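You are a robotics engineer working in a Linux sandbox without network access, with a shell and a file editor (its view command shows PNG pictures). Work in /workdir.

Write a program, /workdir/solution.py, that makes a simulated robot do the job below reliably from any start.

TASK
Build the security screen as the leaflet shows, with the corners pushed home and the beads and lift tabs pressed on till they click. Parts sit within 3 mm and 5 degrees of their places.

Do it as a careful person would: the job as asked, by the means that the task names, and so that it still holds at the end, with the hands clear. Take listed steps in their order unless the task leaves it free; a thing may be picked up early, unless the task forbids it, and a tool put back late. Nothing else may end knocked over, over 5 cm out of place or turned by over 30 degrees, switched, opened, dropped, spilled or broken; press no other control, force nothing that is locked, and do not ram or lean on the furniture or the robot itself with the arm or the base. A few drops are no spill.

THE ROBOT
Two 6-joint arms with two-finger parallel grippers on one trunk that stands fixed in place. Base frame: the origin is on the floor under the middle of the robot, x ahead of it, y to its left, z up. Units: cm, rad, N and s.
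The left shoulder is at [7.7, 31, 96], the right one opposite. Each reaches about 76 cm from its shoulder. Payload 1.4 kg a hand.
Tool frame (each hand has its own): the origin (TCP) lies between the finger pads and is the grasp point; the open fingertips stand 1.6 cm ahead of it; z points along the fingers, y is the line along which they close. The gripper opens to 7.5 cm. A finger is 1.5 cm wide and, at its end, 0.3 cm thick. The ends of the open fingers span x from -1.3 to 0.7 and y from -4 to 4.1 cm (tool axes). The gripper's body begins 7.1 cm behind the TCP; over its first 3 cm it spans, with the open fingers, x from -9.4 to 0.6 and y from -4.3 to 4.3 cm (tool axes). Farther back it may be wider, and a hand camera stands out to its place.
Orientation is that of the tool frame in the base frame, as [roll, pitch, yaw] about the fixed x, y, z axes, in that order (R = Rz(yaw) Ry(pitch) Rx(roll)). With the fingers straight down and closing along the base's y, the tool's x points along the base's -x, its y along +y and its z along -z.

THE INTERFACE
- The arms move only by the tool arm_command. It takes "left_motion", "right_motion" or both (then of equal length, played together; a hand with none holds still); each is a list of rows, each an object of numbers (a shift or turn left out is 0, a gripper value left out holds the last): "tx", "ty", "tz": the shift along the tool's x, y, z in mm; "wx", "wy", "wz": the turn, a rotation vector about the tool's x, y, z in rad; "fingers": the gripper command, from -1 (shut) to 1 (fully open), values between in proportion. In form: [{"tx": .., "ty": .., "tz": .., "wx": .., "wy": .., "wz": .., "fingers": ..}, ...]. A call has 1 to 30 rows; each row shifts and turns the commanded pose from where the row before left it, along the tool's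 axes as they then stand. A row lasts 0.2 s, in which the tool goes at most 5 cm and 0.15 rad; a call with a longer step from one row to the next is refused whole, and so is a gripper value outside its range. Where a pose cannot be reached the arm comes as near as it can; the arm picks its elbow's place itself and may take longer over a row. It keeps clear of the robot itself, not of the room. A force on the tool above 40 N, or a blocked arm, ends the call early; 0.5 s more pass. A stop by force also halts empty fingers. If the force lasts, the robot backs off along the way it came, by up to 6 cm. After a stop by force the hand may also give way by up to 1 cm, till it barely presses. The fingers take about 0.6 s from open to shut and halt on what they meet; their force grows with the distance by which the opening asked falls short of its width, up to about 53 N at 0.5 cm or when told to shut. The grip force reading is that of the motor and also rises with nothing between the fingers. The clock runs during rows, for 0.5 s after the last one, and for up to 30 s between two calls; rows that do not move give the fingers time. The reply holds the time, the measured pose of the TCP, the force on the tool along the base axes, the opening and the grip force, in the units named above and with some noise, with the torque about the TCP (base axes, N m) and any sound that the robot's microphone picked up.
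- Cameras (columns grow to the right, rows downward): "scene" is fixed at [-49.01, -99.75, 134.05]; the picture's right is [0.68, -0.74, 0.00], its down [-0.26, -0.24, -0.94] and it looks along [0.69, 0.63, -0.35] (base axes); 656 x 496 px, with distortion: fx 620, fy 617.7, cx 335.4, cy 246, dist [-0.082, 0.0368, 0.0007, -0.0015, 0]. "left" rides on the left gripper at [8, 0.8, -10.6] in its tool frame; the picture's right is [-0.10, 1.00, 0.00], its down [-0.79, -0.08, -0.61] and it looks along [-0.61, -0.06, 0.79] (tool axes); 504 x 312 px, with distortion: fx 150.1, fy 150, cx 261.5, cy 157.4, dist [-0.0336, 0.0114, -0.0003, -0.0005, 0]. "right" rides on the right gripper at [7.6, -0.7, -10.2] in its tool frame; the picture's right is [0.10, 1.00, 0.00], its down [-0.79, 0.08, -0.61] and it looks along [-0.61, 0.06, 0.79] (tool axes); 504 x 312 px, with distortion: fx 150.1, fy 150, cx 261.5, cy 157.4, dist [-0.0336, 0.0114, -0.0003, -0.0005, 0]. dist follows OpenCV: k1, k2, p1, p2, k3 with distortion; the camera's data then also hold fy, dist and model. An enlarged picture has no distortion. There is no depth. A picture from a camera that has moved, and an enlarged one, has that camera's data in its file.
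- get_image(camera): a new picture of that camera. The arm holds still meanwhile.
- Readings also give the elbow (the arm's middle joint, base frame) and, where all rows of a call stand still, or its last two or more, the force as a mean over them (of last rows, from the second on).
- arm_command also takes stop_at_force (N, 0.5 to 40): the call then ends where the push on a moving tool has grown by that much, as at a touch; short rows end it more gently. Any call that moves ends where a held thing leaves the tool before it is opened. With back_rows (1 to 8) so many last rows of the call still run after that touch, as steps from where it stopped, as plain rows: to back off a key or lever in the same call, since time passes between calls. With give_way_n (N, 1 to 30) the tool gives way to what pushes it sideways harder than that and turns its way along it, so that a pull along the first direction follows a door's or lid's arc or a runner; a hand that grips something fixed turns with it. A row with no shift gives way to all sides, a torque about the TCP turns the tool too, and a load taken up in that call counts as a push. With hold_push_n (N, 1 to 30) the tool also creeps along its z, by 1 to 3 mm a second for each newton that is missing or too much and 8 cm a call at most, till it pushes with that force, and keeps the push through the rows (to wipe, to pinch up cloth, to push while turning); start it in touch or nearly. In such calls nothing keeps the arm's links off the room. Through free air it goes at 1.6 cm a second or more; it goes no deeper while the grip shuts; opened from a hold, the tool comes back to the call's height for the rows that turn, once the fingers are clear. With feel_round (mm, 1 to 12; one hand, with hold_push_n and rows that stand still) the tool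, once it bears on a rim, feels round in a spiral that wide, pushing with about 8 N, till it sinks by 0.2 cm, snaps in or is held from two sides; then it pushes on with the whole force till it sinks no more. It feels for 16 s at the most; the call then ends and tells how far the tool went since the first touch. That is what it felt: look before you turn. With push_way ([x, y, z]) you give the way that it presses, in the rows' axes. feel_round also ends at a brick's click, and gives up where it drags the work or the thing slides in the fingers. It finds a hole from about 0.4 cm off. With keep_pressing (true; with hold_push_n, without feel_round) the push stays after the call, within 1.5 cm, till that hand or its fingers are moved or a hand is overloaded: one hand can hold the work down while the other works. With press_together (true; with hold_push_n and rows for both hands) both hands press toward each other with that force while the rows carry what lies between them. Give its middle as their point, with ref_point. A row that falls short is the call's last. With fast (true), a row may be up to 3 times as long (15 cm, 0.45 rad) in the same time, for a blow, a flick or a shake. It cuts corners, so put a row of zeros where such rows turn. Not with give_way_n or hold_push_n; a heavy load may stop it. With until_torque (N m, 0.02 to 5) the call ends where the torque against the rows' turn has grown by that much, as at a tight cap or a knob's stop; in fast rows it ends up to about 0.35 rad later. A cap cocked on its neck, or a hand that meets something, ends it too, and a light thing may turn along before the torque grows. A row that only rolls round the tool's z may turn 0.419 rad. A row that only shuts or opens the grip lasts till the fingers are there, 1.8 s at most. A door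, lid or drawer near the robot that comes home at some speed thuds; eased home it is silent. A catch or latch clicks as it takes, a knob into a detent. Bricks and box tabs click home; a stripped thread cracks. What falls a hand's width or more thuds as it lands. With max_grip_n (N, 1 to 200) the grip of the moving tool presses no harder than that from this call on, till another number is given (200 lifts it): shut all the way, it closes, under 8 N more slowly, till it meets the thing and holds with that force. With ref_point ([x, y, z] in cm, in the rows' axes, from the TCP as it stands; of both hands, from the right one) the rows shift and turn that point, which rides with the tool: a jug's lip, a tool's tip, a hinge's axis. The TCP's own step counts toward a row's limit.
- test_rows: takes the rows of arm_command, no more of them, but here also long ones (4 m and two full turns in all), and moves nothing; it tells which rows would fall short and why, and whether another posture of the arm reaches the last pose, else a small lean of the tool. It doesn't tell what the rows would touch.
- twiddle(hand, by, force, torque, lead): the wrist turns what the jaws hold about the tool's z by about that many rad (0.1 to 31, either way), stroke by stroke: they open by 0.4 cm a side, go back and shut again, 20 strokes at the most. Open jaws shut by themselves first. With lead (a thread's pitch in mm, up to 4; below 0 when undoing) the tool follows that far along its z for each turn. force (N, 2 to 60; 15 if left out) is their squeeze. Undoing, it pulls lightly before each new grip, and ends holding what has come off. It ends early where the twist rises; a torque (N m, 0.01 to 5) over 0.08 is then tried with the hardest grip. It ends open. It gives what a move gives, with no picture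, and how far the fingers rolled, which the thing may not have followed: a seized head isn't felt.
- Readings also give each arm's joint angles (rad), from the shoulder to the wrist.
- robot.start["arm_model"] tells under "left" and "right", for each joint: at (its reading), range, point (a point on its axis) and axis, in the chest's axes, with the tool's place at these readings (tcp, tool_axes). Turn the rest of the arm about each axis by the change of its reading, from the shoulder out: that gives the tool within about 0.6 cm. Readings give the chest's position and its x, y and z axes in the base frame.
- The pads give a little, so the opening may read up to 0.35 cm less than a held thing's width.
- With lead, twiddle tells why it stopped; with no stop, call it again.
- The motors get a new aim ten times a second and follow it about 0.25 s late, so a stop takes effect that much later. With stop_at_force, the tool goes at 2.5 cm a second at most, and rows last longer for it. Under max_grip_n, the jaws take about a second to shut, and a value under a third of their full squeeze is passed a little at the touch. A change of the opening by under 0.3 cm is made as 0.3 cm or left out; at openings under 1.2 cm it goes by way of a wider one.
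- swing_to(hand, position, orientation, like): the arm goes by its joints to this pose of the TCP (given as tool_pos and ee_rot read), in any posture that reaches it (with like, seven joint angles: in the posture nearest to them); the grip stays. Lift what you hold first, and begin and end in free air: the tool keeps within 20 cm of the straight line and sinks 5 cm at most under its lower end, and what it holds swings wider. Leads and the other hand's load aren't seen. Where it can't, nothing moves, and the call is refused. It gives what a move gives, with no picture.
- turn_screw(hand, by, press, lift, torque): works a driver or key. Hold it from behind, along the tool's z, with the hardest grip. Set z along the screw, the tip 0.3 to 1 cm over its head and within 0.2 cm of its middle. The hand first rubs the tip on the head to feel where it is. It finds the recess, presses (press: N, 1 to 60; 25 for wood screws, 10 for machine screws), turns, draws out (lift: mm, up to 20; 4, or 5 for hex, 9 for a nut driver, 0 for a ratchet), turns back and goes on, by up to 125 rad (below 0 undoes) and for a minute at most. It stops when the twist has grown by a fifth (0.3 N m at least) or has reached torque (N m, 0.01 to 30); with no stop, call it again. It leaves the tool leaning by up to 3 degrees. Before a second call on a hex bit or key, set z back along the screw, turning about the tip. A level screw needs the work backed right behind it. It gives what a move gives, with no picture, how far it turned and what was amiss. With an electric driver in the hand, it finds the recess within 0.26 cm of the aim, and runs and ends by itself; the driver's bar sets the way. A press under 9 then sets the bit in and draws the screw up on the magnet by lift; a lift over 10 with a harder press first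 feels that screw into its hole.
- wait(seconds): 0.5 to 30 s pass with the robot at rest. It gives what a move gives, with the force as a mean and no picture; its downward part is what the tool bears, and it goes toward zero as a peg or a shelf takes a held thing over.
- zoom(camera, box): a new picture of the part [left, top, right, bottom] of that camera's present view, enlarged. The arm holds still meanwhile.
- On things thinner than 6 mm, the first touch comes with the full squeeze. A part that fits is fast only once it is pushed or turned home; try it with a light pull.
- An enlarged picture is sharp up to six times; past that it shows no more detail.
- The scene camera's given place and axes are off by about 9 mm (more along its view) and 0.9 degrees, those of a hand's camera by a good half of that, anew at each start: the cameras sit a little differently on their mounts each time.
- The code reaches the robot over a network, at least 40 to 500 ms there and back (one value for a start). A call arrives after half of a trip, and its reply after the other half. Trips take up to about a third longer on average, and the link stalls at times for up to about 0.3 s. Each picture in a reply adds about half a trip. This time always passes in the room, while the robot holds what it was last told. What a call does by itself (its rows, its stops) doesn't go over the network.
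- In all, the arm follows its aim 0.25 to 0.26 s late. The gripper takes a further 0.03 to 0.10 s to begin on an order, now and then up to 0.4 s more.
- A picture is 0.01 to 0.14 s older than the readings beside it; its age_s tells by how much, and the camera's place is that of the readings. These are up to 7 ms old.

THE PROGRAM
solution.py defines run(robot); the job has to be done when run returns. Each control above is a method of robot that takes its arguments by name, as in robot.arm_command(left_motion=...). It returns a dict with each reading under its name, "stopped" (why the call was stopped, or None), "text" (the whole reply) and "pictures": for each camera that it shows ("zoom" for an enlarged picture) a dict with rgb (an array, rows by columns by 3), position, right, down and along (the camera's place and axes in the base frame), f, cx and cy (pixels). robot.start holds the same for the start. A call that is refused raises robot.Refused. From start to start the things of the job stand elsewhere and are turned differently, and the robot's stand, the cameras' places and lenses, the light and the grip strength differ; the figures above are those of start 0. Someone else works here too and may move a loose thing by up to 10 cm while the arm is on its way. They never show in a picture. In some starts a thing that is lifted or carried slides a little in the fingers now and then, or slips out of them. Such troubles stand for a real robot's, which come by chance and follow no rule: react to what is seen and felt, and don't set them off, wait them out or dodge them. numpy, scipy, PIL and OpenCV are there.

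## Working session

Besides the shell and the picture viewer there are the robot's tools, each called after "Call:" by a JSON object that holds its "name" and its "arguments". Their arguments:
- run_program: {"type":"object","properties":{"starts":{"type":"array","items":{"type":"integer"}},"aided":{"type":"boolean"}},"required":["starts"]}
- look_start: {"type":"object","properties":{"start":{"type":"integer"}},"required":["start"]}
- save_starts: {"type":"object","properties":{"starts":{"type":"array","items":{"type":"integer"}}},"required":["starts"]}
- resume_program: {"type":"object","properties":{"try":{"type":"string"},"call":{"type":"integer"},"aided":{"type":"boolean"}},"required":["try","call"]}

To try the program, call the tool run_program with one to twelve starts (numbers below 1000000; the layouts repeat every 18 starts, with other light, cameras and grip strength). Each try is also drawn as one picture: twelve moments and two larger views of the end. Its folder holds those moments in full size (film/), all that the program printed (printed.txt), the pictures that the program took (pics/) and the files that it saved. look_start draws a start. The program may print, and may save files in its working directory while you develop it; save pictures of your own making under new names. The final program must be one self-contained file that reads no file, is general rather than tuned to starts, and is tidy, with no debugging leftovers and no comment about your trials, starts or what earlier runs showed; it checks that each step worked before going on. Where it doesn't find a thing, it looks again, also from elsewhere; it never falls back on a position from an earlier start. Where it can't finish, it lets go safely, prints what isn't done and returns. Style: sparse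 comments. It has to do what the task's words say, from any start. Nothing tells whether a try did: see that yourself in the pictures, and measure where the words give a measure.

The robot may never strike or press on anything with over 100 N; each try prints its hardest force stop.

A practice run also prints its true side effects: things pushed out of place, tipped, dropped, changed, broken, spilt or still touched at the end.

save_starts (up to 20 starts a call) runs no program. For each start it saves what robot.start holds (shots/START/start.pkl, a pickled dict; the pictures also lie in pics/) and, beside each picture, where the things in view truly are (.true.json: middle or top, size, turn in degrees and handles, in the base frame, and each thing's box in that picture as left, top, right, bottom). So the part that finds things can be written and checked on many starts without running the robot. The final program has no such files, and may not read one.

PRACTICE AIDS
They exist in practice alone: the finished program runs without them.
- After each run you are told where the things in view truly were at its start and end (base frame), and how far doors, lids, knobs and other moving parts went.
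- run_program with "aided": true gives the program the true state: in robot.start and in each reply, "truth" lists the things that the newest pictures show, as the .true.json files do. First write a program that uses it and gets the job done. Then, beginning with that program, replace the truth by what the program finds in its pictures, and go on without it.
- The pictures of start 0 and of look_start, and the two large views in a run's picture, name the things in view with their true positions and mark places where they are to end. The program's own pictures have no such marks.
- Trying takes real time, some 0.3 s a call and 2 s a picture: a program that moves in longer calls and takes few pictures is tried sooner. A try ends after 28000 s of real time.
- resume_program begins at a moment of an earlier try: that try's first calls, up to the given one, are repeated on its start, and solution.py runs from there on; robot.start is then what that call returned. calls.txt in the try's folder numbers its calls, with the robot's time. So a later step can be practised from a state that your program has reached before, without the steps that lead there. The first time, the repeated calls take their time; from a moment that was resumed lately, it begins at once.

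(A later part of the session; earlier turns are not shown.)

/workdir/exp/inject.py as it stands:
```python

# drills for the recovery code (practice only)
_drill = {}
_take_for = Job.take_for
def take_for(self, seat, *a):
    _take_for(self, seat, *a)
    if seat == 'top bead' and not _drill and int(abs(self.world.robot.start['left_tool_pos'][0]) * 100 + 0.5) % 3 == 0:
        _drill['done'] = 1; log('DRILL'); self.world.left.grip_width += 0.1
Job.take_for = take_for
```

Call:
{"name": "run_program", "arguments": {"starts": [114,115,116,117,118,119,120,121,122,123,124,125], "aided": true}}

```text
start 114: the program ran to its end; ended at 2055 s after 1996 calls; force stops 0; side effects: none; picture: runs/033_start114/film.png
truly, at the start (base frame, cm): studded bottom rail middle [54.5, -22.0, 74.9], turned 178.0 degrees; plain top rail middle [62.2, -7.1, 74.7], turned -77.0 degrees; security mesh panel middle [56.6, -49.3, 82.9], turned 12.0 degrees; short screen rail middle [63.0, 33.1, 74.7], turned -17.0 degrees; short screen rail middle [59.1, 17.5, 74.7], turned -133.0 degrees; screen corner stake middle [48.0, -12.5, 74.7], turned -15.0 degrees; screen corner stake middle [28.3, 15.5, 74.7], turned 116.0 degrees; screen corner stake middle [43.0, -1.9, 74.7], turned -142.0 degrees; screen corner stake middle [40.6, 11.2, 74.7], turned 175.0 degrees; short clamping bead middle [48.1, -28.5, 74.6], turned 4.0 degrees; short clamping bead middle [30.8, -28.2, 74.6], turned -129.0 degrees; long clamping bead middle [53.3, -33.9, 74.6], turned -2.0 degrees; long clamping bead middle [57.4, -41.2, 74.6], turned -9.0 degrees; lift tab middle [34.8, 5.3, 74.8], turned -88.0 degrees; lift tab middle [37.5, -44.5, 74.8], turned 43.0 degrees; slotted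 mesh stand middle [56.7, -49.5, 75.6], turned -78.0 degrees
truly, at the end (base frame, cm): studded bottom rail middle [30.2, 20.5, 74.9], turned -90.0 degrees; plain top rail middle [47.9, 20.5, 74.7], turned 90.0 degrees; security mesh panel middle [39.1, 20.6, 74.4], turned 90.0 degrees; short screen rail middle [39.0, 8.1, 74.7], turned 0.0 degrees; short screen rail middle [39.1, 32.9, 74.7], turned 180.0 degrees; screen corner stake middle [46.8, 9.1, 74.7], turned 91.0 degrees; screen corner stake middle [46.9, 31.8, 74.7], turned 180.0 degrees; screen corner stake middle [31.2, 9.2, 74.7], turned 0.0 degrees; screen corner stake middle [31.3, 31.8, 74.7], turned -90.0 degrees; short clamping bead middle [39.0, 9.1, 75.1], turned 0.0 degrees; short clamping bead middle [39.1, 31.9, 75.1], turned 0.0 degrees; long clamping bead middle [31.2, 20.5, 75.1], turned -90.0 degrees; long clamping bead middle [46.9, 20.5, 75.1], turned -90.0 degrees; lift tab middle [29.6, 26.5, 76.4], turned 90.0 degrees; lift tab middle [29.6, 14.5, 76.4], turned 91.0 degrees
Taking stock, since the top rail could not be gripped where it lay.
The screen is built.

start 115: the program ran to its end; ended at 2236 s after 1702 calls; force stops 0; side effects: none; picture: runs/033_start115/film.png
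truly, at the start (base frame, cm): studded bottom rail middle [66.3, 10.6, 74.9], turned 80.0 degrees; plain top rail middle [49.6, 34.8, 74.7], turned -123.0 degrees; security mesh panel middle [53.0, -39.9, 82.9], turned -3.0 degrees; short screen rail middle [34.3, 19.9, 74.7], turned 94.0 degrees; short screen rail middle [67.9, 32.9, 74.7], turned -97.0 degrees; screen corner stake middle [33.8, 3.4, 74.7], turned -115.0 degrees; screen corner stake middle [50.5, 50.7, 74.7], turned 138.0 degrees; screen corner stake middle [52.1, 11.4, 74.7], turned -162.0 degrees; screen corner stake middle [34.5, 38.5, 74.7], turned 132.0 degrees; short clamping bead middle [52.3, 1.1, 74.6], turned -148.0 degrees; short clamping bead middle [33.5, -22.7, 74.6], turned 84.0 degrees; long clamping bead middle [56.1, -10.5, 74.6], turned 160.0 degrees; long clamping bead middle [54.0, -33.1, 74.6], turned 4.0 degrees; lift tab middle [64.2, -27.6, 74.8], turned 137.0 degrees; lift tab middle [52.8, -49.4, 74.8], turned -153.0 degrees; slotted mesh stand middle [53.0, -40.1, 75.6], turned -93.0 degrees
truly, at the end (base frame, cm): studded bottom rail middle [32.4, 31.6, 74.9], turned -90.0 degrees; plain top rail middle [50.1, 31.7, 74.7], turned 90.0 degrees; security mesh panel middle [41.3, 31.7, 74.4], turned 90.0 degrees; short screen rail middle [41.2, 44.1, 74.7], turned -180.0 degrees; short screen rail middle [41.3, 19.2, 74.7], turned 0.0 degrees; screen corner stake middle [49.1, 20.3, 74.7], turned 91.0 degrees; screen corner stake middle [33.4, 43.0, 74.7], turned -89.0 degrees; screen corner stake middle [33.5, 20.2, 74.7], turned 0.0 degrees; screen corner stake middle [49.0, 43.0, 74.7], turned 180.0 degrees; short clamping bead middle [41.2, 43.1, 75.1], turned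 0.0 degrees; short clamping bead middle [41.3, 20.2, 75.1], turned -180.0 degrees; long clamping bead middle [33.4, 31.6, 75.1], turned -90.0 degrees; long clamping bead middle [49.1, 31.7, 75.1], turned 90.0 degrees; lift tab middle [31.7, 37.6, 76.4], turned -90.0 degrees; lift tab middle [31.8, 25.6, 76.4], turned -89.0 degrees
Taking stock, since the right arm was stopped.
Taking stock, since the short rail is not where it was.
Taking stock, since the studded rail could not be gripped where it lay.
Taking stock, since the short rail could not be gripped where it lay.
Taking stock, since the short rail could not be gripped where it lay.
The screen is built.

start 116: the program ran to its end; ended at 3702 s after 3284 calls; force stops 0; side effects: none; picture: runs/033_start116/film.png
truly, at the start (base frame, cm): studded bottom rail middle [35.8, -1.2, 74.9], turned 93.0 degrees; plain top rail middle [63.0, -13.7, 74.7], turned -71.0 degrees; security mesh panel middle [50.3, -47.8, 82.9], turned -2.0 degrees; short screen rail middle [63.3, 16.2, 74.7], turned 107.0 degrees; short screen rail middle [42.6, 38.9, 74.7], turned 108.0 degrees; screen corner stake middle [45.3, 9.8, 74.7], turned 47.0 degrees; screen corner stake middle [52.4, -8.8, 74.7], turned 61.0 degrees; screen corner stake middle [53.6, 38.8, 74.7], turned -96.0 degrees; screen corner stake middle [37.8, 19.8, 74.7], turned 102.0 degrees; short clamping bead middle [38.6, -26.6, 74.6], turned -22.0 degrees; short clamping bead middle [56.7, -33.2, 74.6], turned 13.0 degrees; long clamping bead middle [45.4, -60.9, 74.6], turned -145.0 degrees; long clamping bead middle [58.5, -39.3, 74.6], turned -1.0 degrees; lift tab middle [33.0, -18.0, 74.8], turned 10.0 degrees; lift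 tab middle [44.3, -34.1, 74.8], turned -56.0 degrees; slotted mesh stand middle [50.2, -48.0, 75.6], turned -92.0 degrees
truly, at the end (base frame, cm): studded bottom rail middle [31.0, 19.8, 74.9], turned -90.0 degrees; plain top rail middle [48.8, 20.2, 74.7], turned 90.0 degrees; security mesh panel middle [39.8, 20.1, 74.4], turned 90.0 degrees; short screen rail middle [40.0, 7.5, 74.7], turned 1.0 degrees; short screen rail middle [39.9, 32.5, 74.7], turned -179.0 degrees; screen corner stake middle [32.2, 8.5, 74.7], turned 1.0 degrees; screen corner stake middle [47.7, 8.8, 74.7], turned 91.0 degrees; screen corner stake middle [32.1, 31.2, 74.7], turned -89.0 degrees; screen corner stake middle [47.7, 31.5, 74.7], turned -180.0 degrees; short clamping bead middle [39.9, 31.5, 75.1], turned 1.0 degrees; short clamping bead middle [40.0, 8.5, 75.1], turned -179.0 degrees; long clamping bead middle [32.0, 19.8, 75.1], turned 90.0 degrees; long clamping bead middle [56.9, 24.5, 74.6], turned -88.0 degrees; lift tab middle [33.0, -18.0, 74.8], turned 10.0 degrees; lift tab middle [44.3, -34.1, 74.8], turned -56.0 degrees; slotted mesh stand middle [50.2, -47.9, 75.6], turned -93.0 degrees
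Taking stock, since the short bead can't be found.
Taking stock, since the short bead can't be found.
Taking stock, since the top rail could not be gripped where it lay.
Taking stock, since the top bead lay on its side.
Taking stock, since the top bead lay on its side.
Taking stock, since the top bead lay on its side.
Taking stock, since the top bead lay on its side.
Taking stock, since the top bead lay on its side.
Taking stock, since the top bead lay on its side.
Taking stock, since the black bead could not be gripped where it lay.
Taking stock, since the black bead could not be gripped where it lay.
Not done: top bead, left tab, right tab

start 117: the program ran to its end; ended at 1696 s after 1779 calls; force stops 0; side effects: none; picture: runs/033_start117/film.png
truly, at the start (base frame, cm): studded bottom rail middle [47.2, 22.9, 74.9], turned 69.0 degrees; plain top rail middle [61.0, 4.7, 74.7], turned -105.0 degrees; security mesh panel middle [51.5, -31.6, 82.9], turned 25.0 degrees; short screen rail middle [37.6, 57.8, 74.7], turned 89.0 degrees; short screen rail middle [48.5, 51.9, 74.7], turned 129.0 degrees; screen corner stake middle [29.3, 56.2, 74.7], turned -41.0 degrees; screen corner stake middle [66.5, 35.3, 74.7], turned -83.0 degrees; screen corner stake middle [52.5, 38.7, 74.7], turned 68.0 degrees; screen corner stake middle [34.7, 35.0, 74.7], turned -25.0 degrees; short clamping bead middle [44.1, 1.2, 74.6], turned 48.0 degrees; short clamping bead middle [54.3, -13.4, 74.6], turned 10.0 degrees; long clamping bead middle [48.0, -17.5, 74.6], turned 0.0 degrees; long clamping bead middle [49.7, -23.8, 74.6], turned 178.0 degrees; lift tab middle [25.7, -4.4, 74.8], turned 136.0 degrees; lift tab middle [28.7, 13.6,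 74.8], turned 138.0 degrees; slotted mesh stand middle [51.6, -31.8, 75.6], turned -65.0 degrees
truly, at the end (base frame, cm): studded bottom rail middle [31.0, 42.0, 74.9], turned -82.0 degrees; plain top rail middle [48.7, 44.3, 74.7], turned 97.0 degrees; security mesh panel middle [39.9, 43.2, 74.4], turned 98.0 degrees; short screen rail middle [41.4, 30.9, 74.7], turned 8.0 degrees; short screen rail middle [38.2, 55.5, 74.7], turned -172.0 degrees; screen corner stake middle [46.2, 55.4, 74.7], turned -172.0 degrees; screen corner stake middle [49.0, 33.0, 74.7], turned 97.0 degrees; screen corner stake middle [30.6, 53.3, 74.7], turned -83.0 degrees; screen corner stake middle [33.6, 30.9, 74.7], turned 8.0 degrees; short clamping bead middle [38.3, 54.5, 75.1], turned 7.0 degrees; short clamping bead middle [41.3, 31.9, 75.1], turned 7.0 degrees; long clamping bead middle [32.0, 42.1, 75.1], turned -82.0 degrees; long clamping bead middle [47.7, 44.2, 75.1], turned -83.0 degrees; lift tab middle [31.2, 35.9, 76.4], turned -82.0 degrees; lift tab middle [29.6, 47.8, 76.4], turned 97.0 degrees
Taking stock, since the brown bead is not where it was.
The screen is built.

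start 118: the program ran to its end; ended at 2336 s after 2198 calls; force stops 0; side effects: none; picture: runs/033_start118/film.png
truly, at the start (base frame, cm): studded bottom rail middle [59.7, 2.2, 74.9], turned 176.0 degrees; plain top rail middle [57.3, 18.0, 74.7], turned 31.0 degrees; security mesh panel middle [43.5, -46.8, 82.9], turned 31.0 degrees; short screen rail middle [64.1, 29.2, 74.7], turned -172.0 degrees; short screen rail middle [58.4, 39.6, 74.7], turned -3.0 degrees; screen corner stake middle [32.8, -4.6, 74.7], turned 99.0 degrees; screen corner stake middle [38.3, 19.8, 74.7], turned -105.0 degrees; screen corner stake middle [36.4, 8.8, 74.7], turned 33.0 degrees; screen corner stake middle [36.6, 46.0, 74.7], turned 109.0 degrees; short clamping bead middle [46.5, -27.9, 74.6], turned -180.0 degrees; short clamping bead middle [63.1, -8.9, 74.6], turned -142.0 degrees; long clamping bead middle [69.3, -31.3, 74.6], turned 13.0 degrees; long clamping bead middle [49.3, -37.6, 74.6], turned -4.0 degrees; lift tab middle [32.6, -16.6, 74.8], turned 12.0 degrees; lift tab middle [39.9, -17.3, 74.8], turned -111.0 degrees; slotted mesh stand middle [43.6, -47.0, 75.6], turned -59.0 degrees
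truly, at the end (base frame, cm): studded bottom rail middle [32.9, 27.4, 74.9], turned -91.0 degrees; plain top rail middle [50.7, 27.1, 74.7], turned 89.0 degrees; security mesh panel middle [41.8, 27.4, 74.4], turned 89.0 degrees; short screen rail middle [41.5, 14.9, 74.7], turned -1.0 degrees; short screen rail middle [42.1, 39.7, 74.7], turned 179.0 degrees; screen corner stake middle [49.4, 15.9, 74.7], turned 88.0 degrees; screen corner stake middle [49.9, 38.4, 74.7], turned 179.0 degrees; screen corner stake middle [33.8, 16.1, 74.7], turned -1.0 degrees; screen corner stake middle [34.2, 38.7, 74.7], turned -91.0 degrees; short clamping bead middle [41.6, 15.9, 75.1], turned -1.0 degrees; short clamping bead middle [42.1, 38.7, 75.1], turned 179.0 degrees; long clamping bead middle [33.9, 27.4, 75.1], turned 89.0 degrees; long clamping bead middle [49.7, 27.2, 75.1], turned 89.0 degrees; lift tab middle [32.4, 33.5, 76.4], turned -92.0 degrees; lift tab middle [32.2, 21.5, 76.4], turned -91.0 degrees; slotted mesh stand middle [43.6, -47.0, 75.6], turned -59.0 degrees
Taking stock, since the top bead lay on its side.
Taking stock, since the black bead could not be gripped where it lay.
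The screen is built.

start 119: the program ran to its end; ended at 1926 s after 1955 calls; force stops 0; side effects: none; picture: runs/033_start119/film.png
truly, at the start (base frame, cm): studded bottom rail middle [44.1, 14.7, 74.9], turned -89.0 degrees; plain top rail middle [57.5, -4.5, 74.7], turned 89.0 degrees; security mesh panel middle [45.3, -37.3, 82.9], turned 2.0 degrees; short screen rail middle [59.8, 33.9, 74.7], turned -14.0 degrees; short screen rail middle [64.2, 47.6, 74.7], turned -40.0 degrees; screen corner stake middle [36.1, 21.8, 74.7], turned 100.0 degrees; screen corner stake middle [33.9, 12.9, 74.7], turned -92.0 degrees; screen corner stake middle [41.8, 35.8, 74.7], turned 137.0 degrees; screen corner stake middle [51.5, 50.3, 74.7], turned 102.0 degrees; short clamping bead middle [44.6, -18.3, 74.6], turned 9.0 degrees; short clamping bead middle [48.9, -48.3, 74.6], turned -177.0 degrees; long clamping bead middle [51.7, -26.3, 74.6], turned 8.0 degrees; long clamping bead middle [47.2, -30.9, 74.6], turned 0.0 degrees; lift tab middle [52.1, 9.7, 74.8], turned 85.0 degrees; lift tab middle [37.5, -12.1, 74.8], turned -126.0 degrees; slotted mesh stand middle [45.3, -37.5, 75.6], turned -88.0 degrees
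truly, at the end (base frame, cm): studded bottom rail middle [32.7, 31.2, 74.9], turned -90.0 degrees; plain top rail middle [50.4, 31.1, 74.7], turned 90.0 degrees; security mesh panel middle [41.4, 31.1, 74.4], turned 90.0 degrees; short screen rail middle [41.6, 43.6, 74.7], turned 179.0 degrees; short screen rail middle [41.5, 18.7, 74.7], turned -1.0 degrees; screen corner stake middle [49.3, 19.8, 74.7], turned 90.0 degrees; screen corner stake middle [33.7, 19.9, 74.7], turned -1.0 degrees; screen corner stake middle [33.8, 42.6, 74.7], turned -90.0 degrees; screen corner stake middle [49.4, 42.4, 74.7], turned 179.0 degrees; short clamping bead middle [41.6, 42.6, 75.1], turned 180.0 degrees; short clamping bead middle [41.5, 19.7, 75.1], turned 0.0 degrees; long clamping bead middle [33.6, 31.2, 75.0], turned -90.0 degrees; long clamping bead middle [49.4, 31.1, 75.1], turned 90.0 degrees; lift tab middle [32.1, 37.2, 76.4], turned -91.0 degrees; lift tab middle [32.0, 25.2, 76.4], turned 90.0 degrees; slotted mesh stand middle [45.3, -37.4, 75.6], turned -89.0 degrees
Taking stock, since the right arm was stopped.
Taking stock, since the corner is not where it was.
The screen is built.

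start 120: the program ran to its end; ended at 2817 s after 1984 calls; force stops 0; side effects: none; picture: runs/033_start120/film.png
truly, at the start (base frame, cm): studded bottom rail middle [42.3, 3.9, 74.9], turned 90.0 degrees; plain top rail middle [54.6, 23.2, 74.7], turned 50.0 degrees; security mesh panel middle [40.6, -34.3, 82.9], turned 15.0 degrees; short screen rail middle [37.6, 24.2, 74.7], turned -104.0 degrees; short screen rail middle [61.8, 39.0, 74.7], turned -17.0 degrees; screen corner stake middle [28.6, 12.0, 74.7], turned 108.0 degrees; screen corner stake middle [28.6, 40.1, 74.7], turned 96.0 degrees; screen corner stake middle [34.4, 55.4, 74.7], turned -130.0 degrees; screen corner stake middle [44.1, 42.7, 74.7], turned 113.0 degrees; short clamping bead middle [43.7, -12.2, 74.6], turned -2.0 degrees; short clamping bead middle [59.8, 6.4, 74.6], turned -153.0 degrees; long clamping bead middle [53.7, -19.0, 74.6], turned -168.0 degrees; long clamping bead middle [47.8, -24.7, 74.6], turned 1.0 degrees; lift tab middle [32.1, -18.2, 74.8], turned 161.0 degrees; lift tab middle [32.9, -8.0, 74.8], turned -143.0 degrees; slotted mesh stand middle [40.7, -34.5, 75.6], turned -75.0 degrees
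truly, at the end (base frame, cm): studded bottom rail middle [30.5, 35.6, 74.9], turned -84.0 degrees; plain top rail middle [48.2, 37.4, 74.7], turned 96.0 degrees; security mesh panel middle [39.4, 36.4, 74.4], turned 96.0 degrees; short screen rail middle [40.6, 24.2, 74.7], turned 6.0 degrees; short screen rail middle [38.2, 48.8, 74.7], turned -174.0 degrees; screen corner stake middle [48.3, 26.1, 74.7], turned 96.0 degrees; screen corner stake middle [46.0, 48.6, 74.7], turned -174.0 degrees; screen corner stake middle [30.4, 47.0, 74.7], turned -85.0 degrees; screen corner stake middle [32.7, 24.5, 74.7], turned 6.0 degrees; short clamping bead middle [40.5, 25.2, 75.1], turned 6.0 degrees; short clamping bead middle [38.3, 47.8, 75.1], turned -174.0 degrees; long clamping bead middle [31.4, 35.7, 75.1], turned -84.0 degrees; long clamping bead middle [47.3, 37.3, 75.1], turned -84.0 degrees; lift tab middle [30.5, 29.6, 76.4], turned 96.0 degrees; lift tab middle [29.3, 41.5, 76.4], turned -85.0 degrees; slotted mesh stand middle [40.5, -34.3, 75.6], turned -76.0 degrees
The screen is built.

start 121: the program ran to its end; ended at 2216 s after 2069 calls; force stops 0; side effects: none; picture: runs/033_start121/film.png
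truly, at the start (base frame, cm): studded bottom rail middle [39.1, -3.2, 74.9], turned -142.0 degrees; plain top rail middle [38.3, 32.7, 74.7], turned -86.0 degrees; security mesh panel middle [40.9, -34.9, 82.9], turned 10.0 degrees; short screen rail middle [57.2, 14.4, 74.7], turned -165.0 degrees; short screen rail middle [61.6, 30.8, 74.7], turned 91.0 degrees; screen corner stake middle [27.6, 21.3, 74.7], turned 112.0 degrees; screen corner stake middle [49.2, 29.4, 74.7], turned 67.0 degrees; screen corner stake middle [46.9, 51.9, 74.7], turned -153.0 degrees; screen corner stake middle [37.0, 58.2, 74.7], turned 111.0 degrees; short clamping bead middle [60.0, -1.1, 74.6], turned 97.0 degrees; short clamping bead middle [25.8, -6.8, 74.6], turned -94.0 degrees; long clamping bead middle [52.4, -19.7, 74.6], turned 16.0 degrees; long clamping bead middle [54.7, -27.5, 74.6], turned 8.0 degrees; lift tab middle [38.1, -15.5, 74.8], turned 130.0 degrees; lift tab middle [54.1, 0.3, 74.8], turned -162.0 degrees; slotted mesh stand middle [40.9, -35.1, 75.6], turned -80.0 degrees
truly, at the end (base frame, cm): studded bottom rail middle [30.0, 35.2, 74.9], turned -85.0 degrees; plain top rail middle [47.8, 36.9, 74.7], turned 95.0 degrees; security mesh panel middle [39.0, 36.1, 74.4], turned 95.0 degrees; short screen rail middle [40.1, 23.8, 74.7], turned 6.0 degrees; short screen rail middle [37.9, 48.4, 74.7], turned -174.0 degrees; screen corner stake middle [47.7, 25.6, 74.7], turned 95.0 degrees; screen corner stake middle [32.2, 24.1, 74.7], turned 6.0 degrees; screen corner stake middle [30.1, 46.6, 74.7], turned -85.0 degrees; screen corner stake middle [45.7, 48.1, 74.7], turned -174.0 degrees; short clamping bead middle [37.9, 47.5, 75.0], turned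 -174.0 degrees; short clamping bead middle [40.0, 24.8, 75.1], turned 6.0 degrees; long clamping bead middle [31.0, 35.3, 75.1], turned -85.0 degrees; long clamping bead middle [46.8, 36.9, 75.1], turned -85.0 degrees; lift tab middle [30.0, 29.2, 76.4], turned 96.0 degrees; lift tab middle [28.9, 41.2, 76.4], turned 95.0 degrees; slotted mesh stand middle [40.8, -35.0, 75.6], turned -80.0 degrees
Taking stock, since the short rail could not be gripped where it lay.
Taking stock, since the top does not go on.
The screen is built.

start 122: the program ran to its end; ended at 1454 s after 1681 calls; force stops 0; side effects: none; picture: runs/033_start122/film.png
truly, at the start (base frame, cm): studded bottom rail middle [44.4, 0.7, 74.9], turned -88.0 degrees; plain top rail middle [62.5, 22.0, 74.7], turned 0.0 degrees; security mesh panel middle [55.2, -37.9, 82.9], turned 8.0 degrees; short screen rail middle [48.0, 35.6, 74.7], turned 2.0 degrees; short screen rail middle [73.0, 36.3, 74.7], turned 42.0 degrees; screen corner stake middle [61.4, 7.4, 74.7], turned 138.0 degrees; screen corner stake middle [43.2, 20.0, 74.7], turned 135.0 degrees; screen corner stake middle [43.1, 42.2, 74.7], turned 93.0 degrees; screen corner stake middle [35.3, 33.1, 74.7], turned -25.0 degrees; short clamping bead middle [40.0, -17.3, 74.6], turned 162.0 degrees; short clamping bead middle [61.0, -15.8, 74.6], turned 19.0 degrees; long clamping bead middle [52.7, -31.3, 74.6], turned -4.0 degrees; long clamping bead middle [63.5, -6.9, 74.6], turned -179.0 degrees; lift tab middle [53.6, 7.3, 74.8], turned -82.0 degrees; lift tab middle [32.8, -32.1, 74.8], turned -131.0 degrees; slotted mesh stand middle [55.2, -38.1, 75.6], turned -82.0 degrees
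truly, at the end (base frame, cm): studded bottom rail middle [32.4, 30.5, 74.9], turned -90.0 degrees; plain top rail middle [50.2, 30.4, 74.7], turned 90.0 degrees; security mesh panel middle [41.3, 30.6, 74.4], turned 90.0 degrees; short screen rail middle [41.4, 42.9, 74.7], turned 180.0 degrees; short screen rail middle [41.2, 18.1, 74.7], turned 0.0 degrees; screen corner stake middle [49.0, 19.1, 74.7], turned 89.0 degrees; screen corner stake middle [33.4, 19.2, 74.7], turned -1.0 degrees; screen corner stake middle [33.5, 41.9, 74.7], turned -90.0 degrees; screen corner stake middle [49.2, 41.8, 74.7], turned 180.0 degrees; short clamping bead middle [41.2, 19.1, 75.1], turned 180.0 degrees; short clamping bead middle [41.4, 41.9, 75.1], turned 0.0 degrees; long clamping bead middle [33.4, 30.5, 75.1], turned 89.0 degrees; long clamping bead middle [49.2, 30.4, 75.1], turned 90.0 degrees; lift tab middle [31.8, 36.6, 76.4], turned 90.0 degrees; lift tab middle [31.7, 24.6, 76.4], turned 90.0 degrees
The screen is built.

start 123: the program ran to its end; ended at 1419 s after 1577 calls; force stops 0; side effects: none; picture: runs/033_start123/film.png
truly, at the start (base frame, cm): studded bottom rail middle [57.3, 15.5, 74.9], turned -168.0 degrees; plain top rail middle [60.5, -12.2, 74.7], turned 117.0 degrees; security mesh panel middle [56.1, -45.5, 82.9], turned 9.0 degrees; short screen rail middle [34.6, 16.9, 74.7], turned -12.0 degrees; short screen rail middle [66.3, 28.6, 74.7], turned -37.0 degrees; screen corner stake middle [41.4, 37.3, 74.7], turned -59.0 degrees; screen corner stake middle [29.4, 0.6, 74.7], turned 174.0 degrees; screen corner stake middle [29.6, 25.5, 74.7], turned -121.0 degrees; screen corner stake middle [55.4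, 47.0, 74.7], turned -32.0 degrees; short clamping bead middle [44.9, -2.6, 74.6], turned -100.0 degrees; short clamping bead middle [48.5, -27.5, 74.6], turned -8.0 degrees; long clamping bead middle [50.3, -31.9, 74.6], turned 1.0 degrees; long clamping bead middle [48.6, -37.3, 74.6], turned -8.0 degrees; lift tab middle [31.9, -18.5, 74.8], turned -110.0 degrees; lift tab middle [36.6, -46.9, 74.8], turned -72.0 degrees; slotted mesh stand middle [56.2, -45.7, 75.6], turned -81.0 degrees
truly, at the end (base frame, cm): studded bottom rail middle [30.3, 26.0, 74.9], turned -91.0 degrees; plain top rail middle [48.2, 25.9, 74.7], turned 89.0 degrees; security mesh panel middle [39.4, 26.1, 74.4], turned 89.0 degrees; short screen rail middle [39.1, 13.5, 74.7], turned 0.0 degrees; short screen rail middle [39.4, 38.3, 74.7], turned 179.0 degrees; screen corner stake middle [31.5, 37.3, 74.7], turned -91.0 degrees; screen corner stake middle [31.3, 14.6, 74.7], turned 0.0 degrees; screen corner stake middle [47.0, 14.5, 74.7], turned 90.0 degrees; screen corner stake middle [47.2, 37.2, 74.7], turned 179.0 degrees; short clamping bead middle [39.4, 37.3, 75.1], turned 0.0 degrees; short clamping bead middle [39.1, 14.5, 75.1], turned 179.0 degrees; long clamping bead middle [31.3, 26.0, 75.1], turned 89.0 degrees; long clamping bead middle [47.2, 25.9, 75.1], turned -90.0 degrees; lift tab middle [29.7, 32.0, 76.4], turned -90.0 degrees; lift tab middle [29.6, 20.0, 76.4], turned -90.0 degrees
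Taking stock, since the left arm was stopped.
solution.py:2754: RuntimeWarning: invalid value encountered in arcsin
  if isinstance(a, Grip): return 'grip(w%.1f c%.1f at %s tilt %.0f)' % (a.width, a.cost, a.rel[:3, 3].round(1), np.arcsin(-a.rel[2, 0]) / DEG)
Taking stock, since the tab is not where it was.
The screen is built.

start 124: the program ran to its end; ended at 1727 s after 1816 calls; force stops 0; side effects: none; picture: runs/033_start124/film.png
truly, at the start (base frame, cm): studded bottom rail middle [62.8, -4.2, 74.9], turned -82.0 degrees; plain top rail middle [50.9, 21.2, 74.7], turned -4.0 degrees; security mesh panel middle [54.0, -39.0, 82.9], turned -11.0 degrees; short screen rail middle [64.1, 31.1, 74.7], turned -2.0 degrees; short screen rail middle [70.1, 41.9, 74.7], turned -47.0 degrees; screen corner stake middle [50.7, 3.3, 74.7], turned 9.0 degrees; screen corner stake middle [33.3, 26.0, 74.7], turned -96.0 degrees; screen corner stake middle [54.5, 40.0, 74.7], turned -175.0 degrees; screen corner stake middle [45.5, 33.4, 74.7], turned 84.0 degrees; short clamping bead middle [40.5, -10.5, 74.6], turned -129.0 degrees; short clamping bead middle [59.9, -47.1, 74.6], turned 1.0 degrees; long clamping bead middle [54.5, -27.5, 74.6], turned -1.0 degrees; long clamping bead middle [52.8, -31.9, 74.6], turned -2.0 degrees; lift tab middle [47.9, -22.7, 74.8], turned 38.0 degrees; lift tab middle [32.9, -29.6, 74.8], turned 86.0 degrees; slotted mesh stand middle [54.0, -39.2, 75.6], turned -101.0 degrees
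truly, at the end (base frame, cm): studded bottom rail middle [32.3, 31.4, 74.9], turned -89.0 degrees; plain top rail middle [50.1, 31.7, 74.7], turned 91.0 degrees; security mesh panel middle [41.1, 31.6, 74.4], turned 91.0 degrees; short screen rail middle [41.0, 43.9, 74.7], turned -179.0 degrees; short screen rail middle [41.4, 19.1, 74.7], turned 1.0 degrees; screen corner stake middle [49.2, 20.4, 74.7], turned 91.0 degrees; screen corner stake middle [48.8, 43.0, 74.7], turned -179.0 degrees; screen corner stake middle [33.6, 20.1, 74.7], turned 1.0 degrees; screen corner stake middle [33.2, 42.7, 74.7], turned -89.0 degrees; short clamping bead middle [41.0, 42.9, 75.1], turned -179.0 degrees; short clamping bead middle [41.4, 20.1, 75.1], turned -179.0 degrees; long clamping bead middle [33.3, 31.4, 75.1], turned 91.0 degrees; long clamping bead middle [49.1, 31.7, 75.1], turned 91.0 degrees; lift tab middle [31.6, 37.3, 76.4], turned -90.0 degrees; lift tab middle [31.8, 25.3, 76.4], turned 92.0 degrees
Taking stock, since the studded rail could not be gripped where it lay.
Taking stock, since the short rail could not be gripped where it lay.
Taking stock, since the short rail could not be gripped where it lay.
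Taking stock, since the top bead lay on its side.
Taking stock, since the black bead could not be gripped where it lay.
The screen is built.

start 125: the program ran to its end; ended at 1700 s after 1807 calls; force stops 0; side effects: none; picture: runs/033_start125/film.png
truly, at the start (base frame, cm): studded bottom rail middle [27.3, -7.1, 74.9], turned 92.0 degrees; plain top rail middle [35.2, 45.2, 74.7], turned 123.0 degrees; security mesh panel middle [44.1, -47.4, 82.9], turned -6.0 degrees; short screen rail middle [64.0, 35.9, 74.7], turned -10.0 degrees; short screen rail middle [50.4, 12.0, 74.7], turned 107.0 degrees; screen corner stake middle [23.0, 15.4, 74.7], turned 122.0 degrees; screen corner stake middle [29.3, 26.3, 74.7], turned 19.0 degrees; screen corner stake middle [41.3, 10.8, 74.7], turned 128.0 degrees; screen corner stake middle [50.5, 26.0, 74.7], turned -153.0 degrees; short clamping bead middle [48.6, -12.5, 74.6], turned -70.0 degrees; short clamping bead middle [37.3, -27.3, 74.6], turned -31.0 degrees; long clamping bead middle [42.9, -39.4, 74.6], turned 8.0 degrees; long clamping bead middle [24.4, -34.9, 74.6], turned 86.0 degrees; lift tab middle [35.5, -2.4, 74.8], turned 10.0 degrees; lift tab middle [35.0, -19.0, 74.8], turned 77.0 degrees; leaflet middle [68.2, -6.4, 87.3], turned -86.0 degrees
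truly, at the end (base frame, cm): studded bottom rail middle [30.8, 25.5, 74.9], turned -89.0 degrees; plain top rail middle [48.5, 25.8, 74.7], turned 91.0 degrees; security mesh panel middle [39.6, 25.8, 74.4], turned 91.0 degrees; short screen rail middle [39.9, 13.2, 74.7], turned 1.0 degrees; short screen rail middle [39.4, 38.1, 74.7], turned -179.0 degrees; screen corner stake middle [47.6, 14.5, 74.7], turned 91.0 degrees; screen corner stake middle [47.2, 37.1, 74.7], turned -179.0 degrees; screen corner stake middle [32.1, 14.2, 74.7], turned 1.0 degrees; screen corner stake middle [31.6, 36.8, 74.7], turned -89.0 degrees; short clamping bead middle [39.4, 37.1, 75.0], turned 1.0 degrees; short clamping bead middle [39.8, 14.2, 75.1], turned 1.0 degrees; long clamping bead middle [31.8, 25.5, 75.1], turned 91.0 degrees; long clamping bead middle [47.5, 25.8, 75.1], turned 91.0 degrees; lift tab middle [30.0, 31.5, 76.4], turned -89.0 degrees; lift tab middle [30.3, 19.5, 76.4], turned 91.0 degrees; slotted mesh stand middle [44.1, -47.4, 75.6], turned -96.0 degrees
The screen is built.
```

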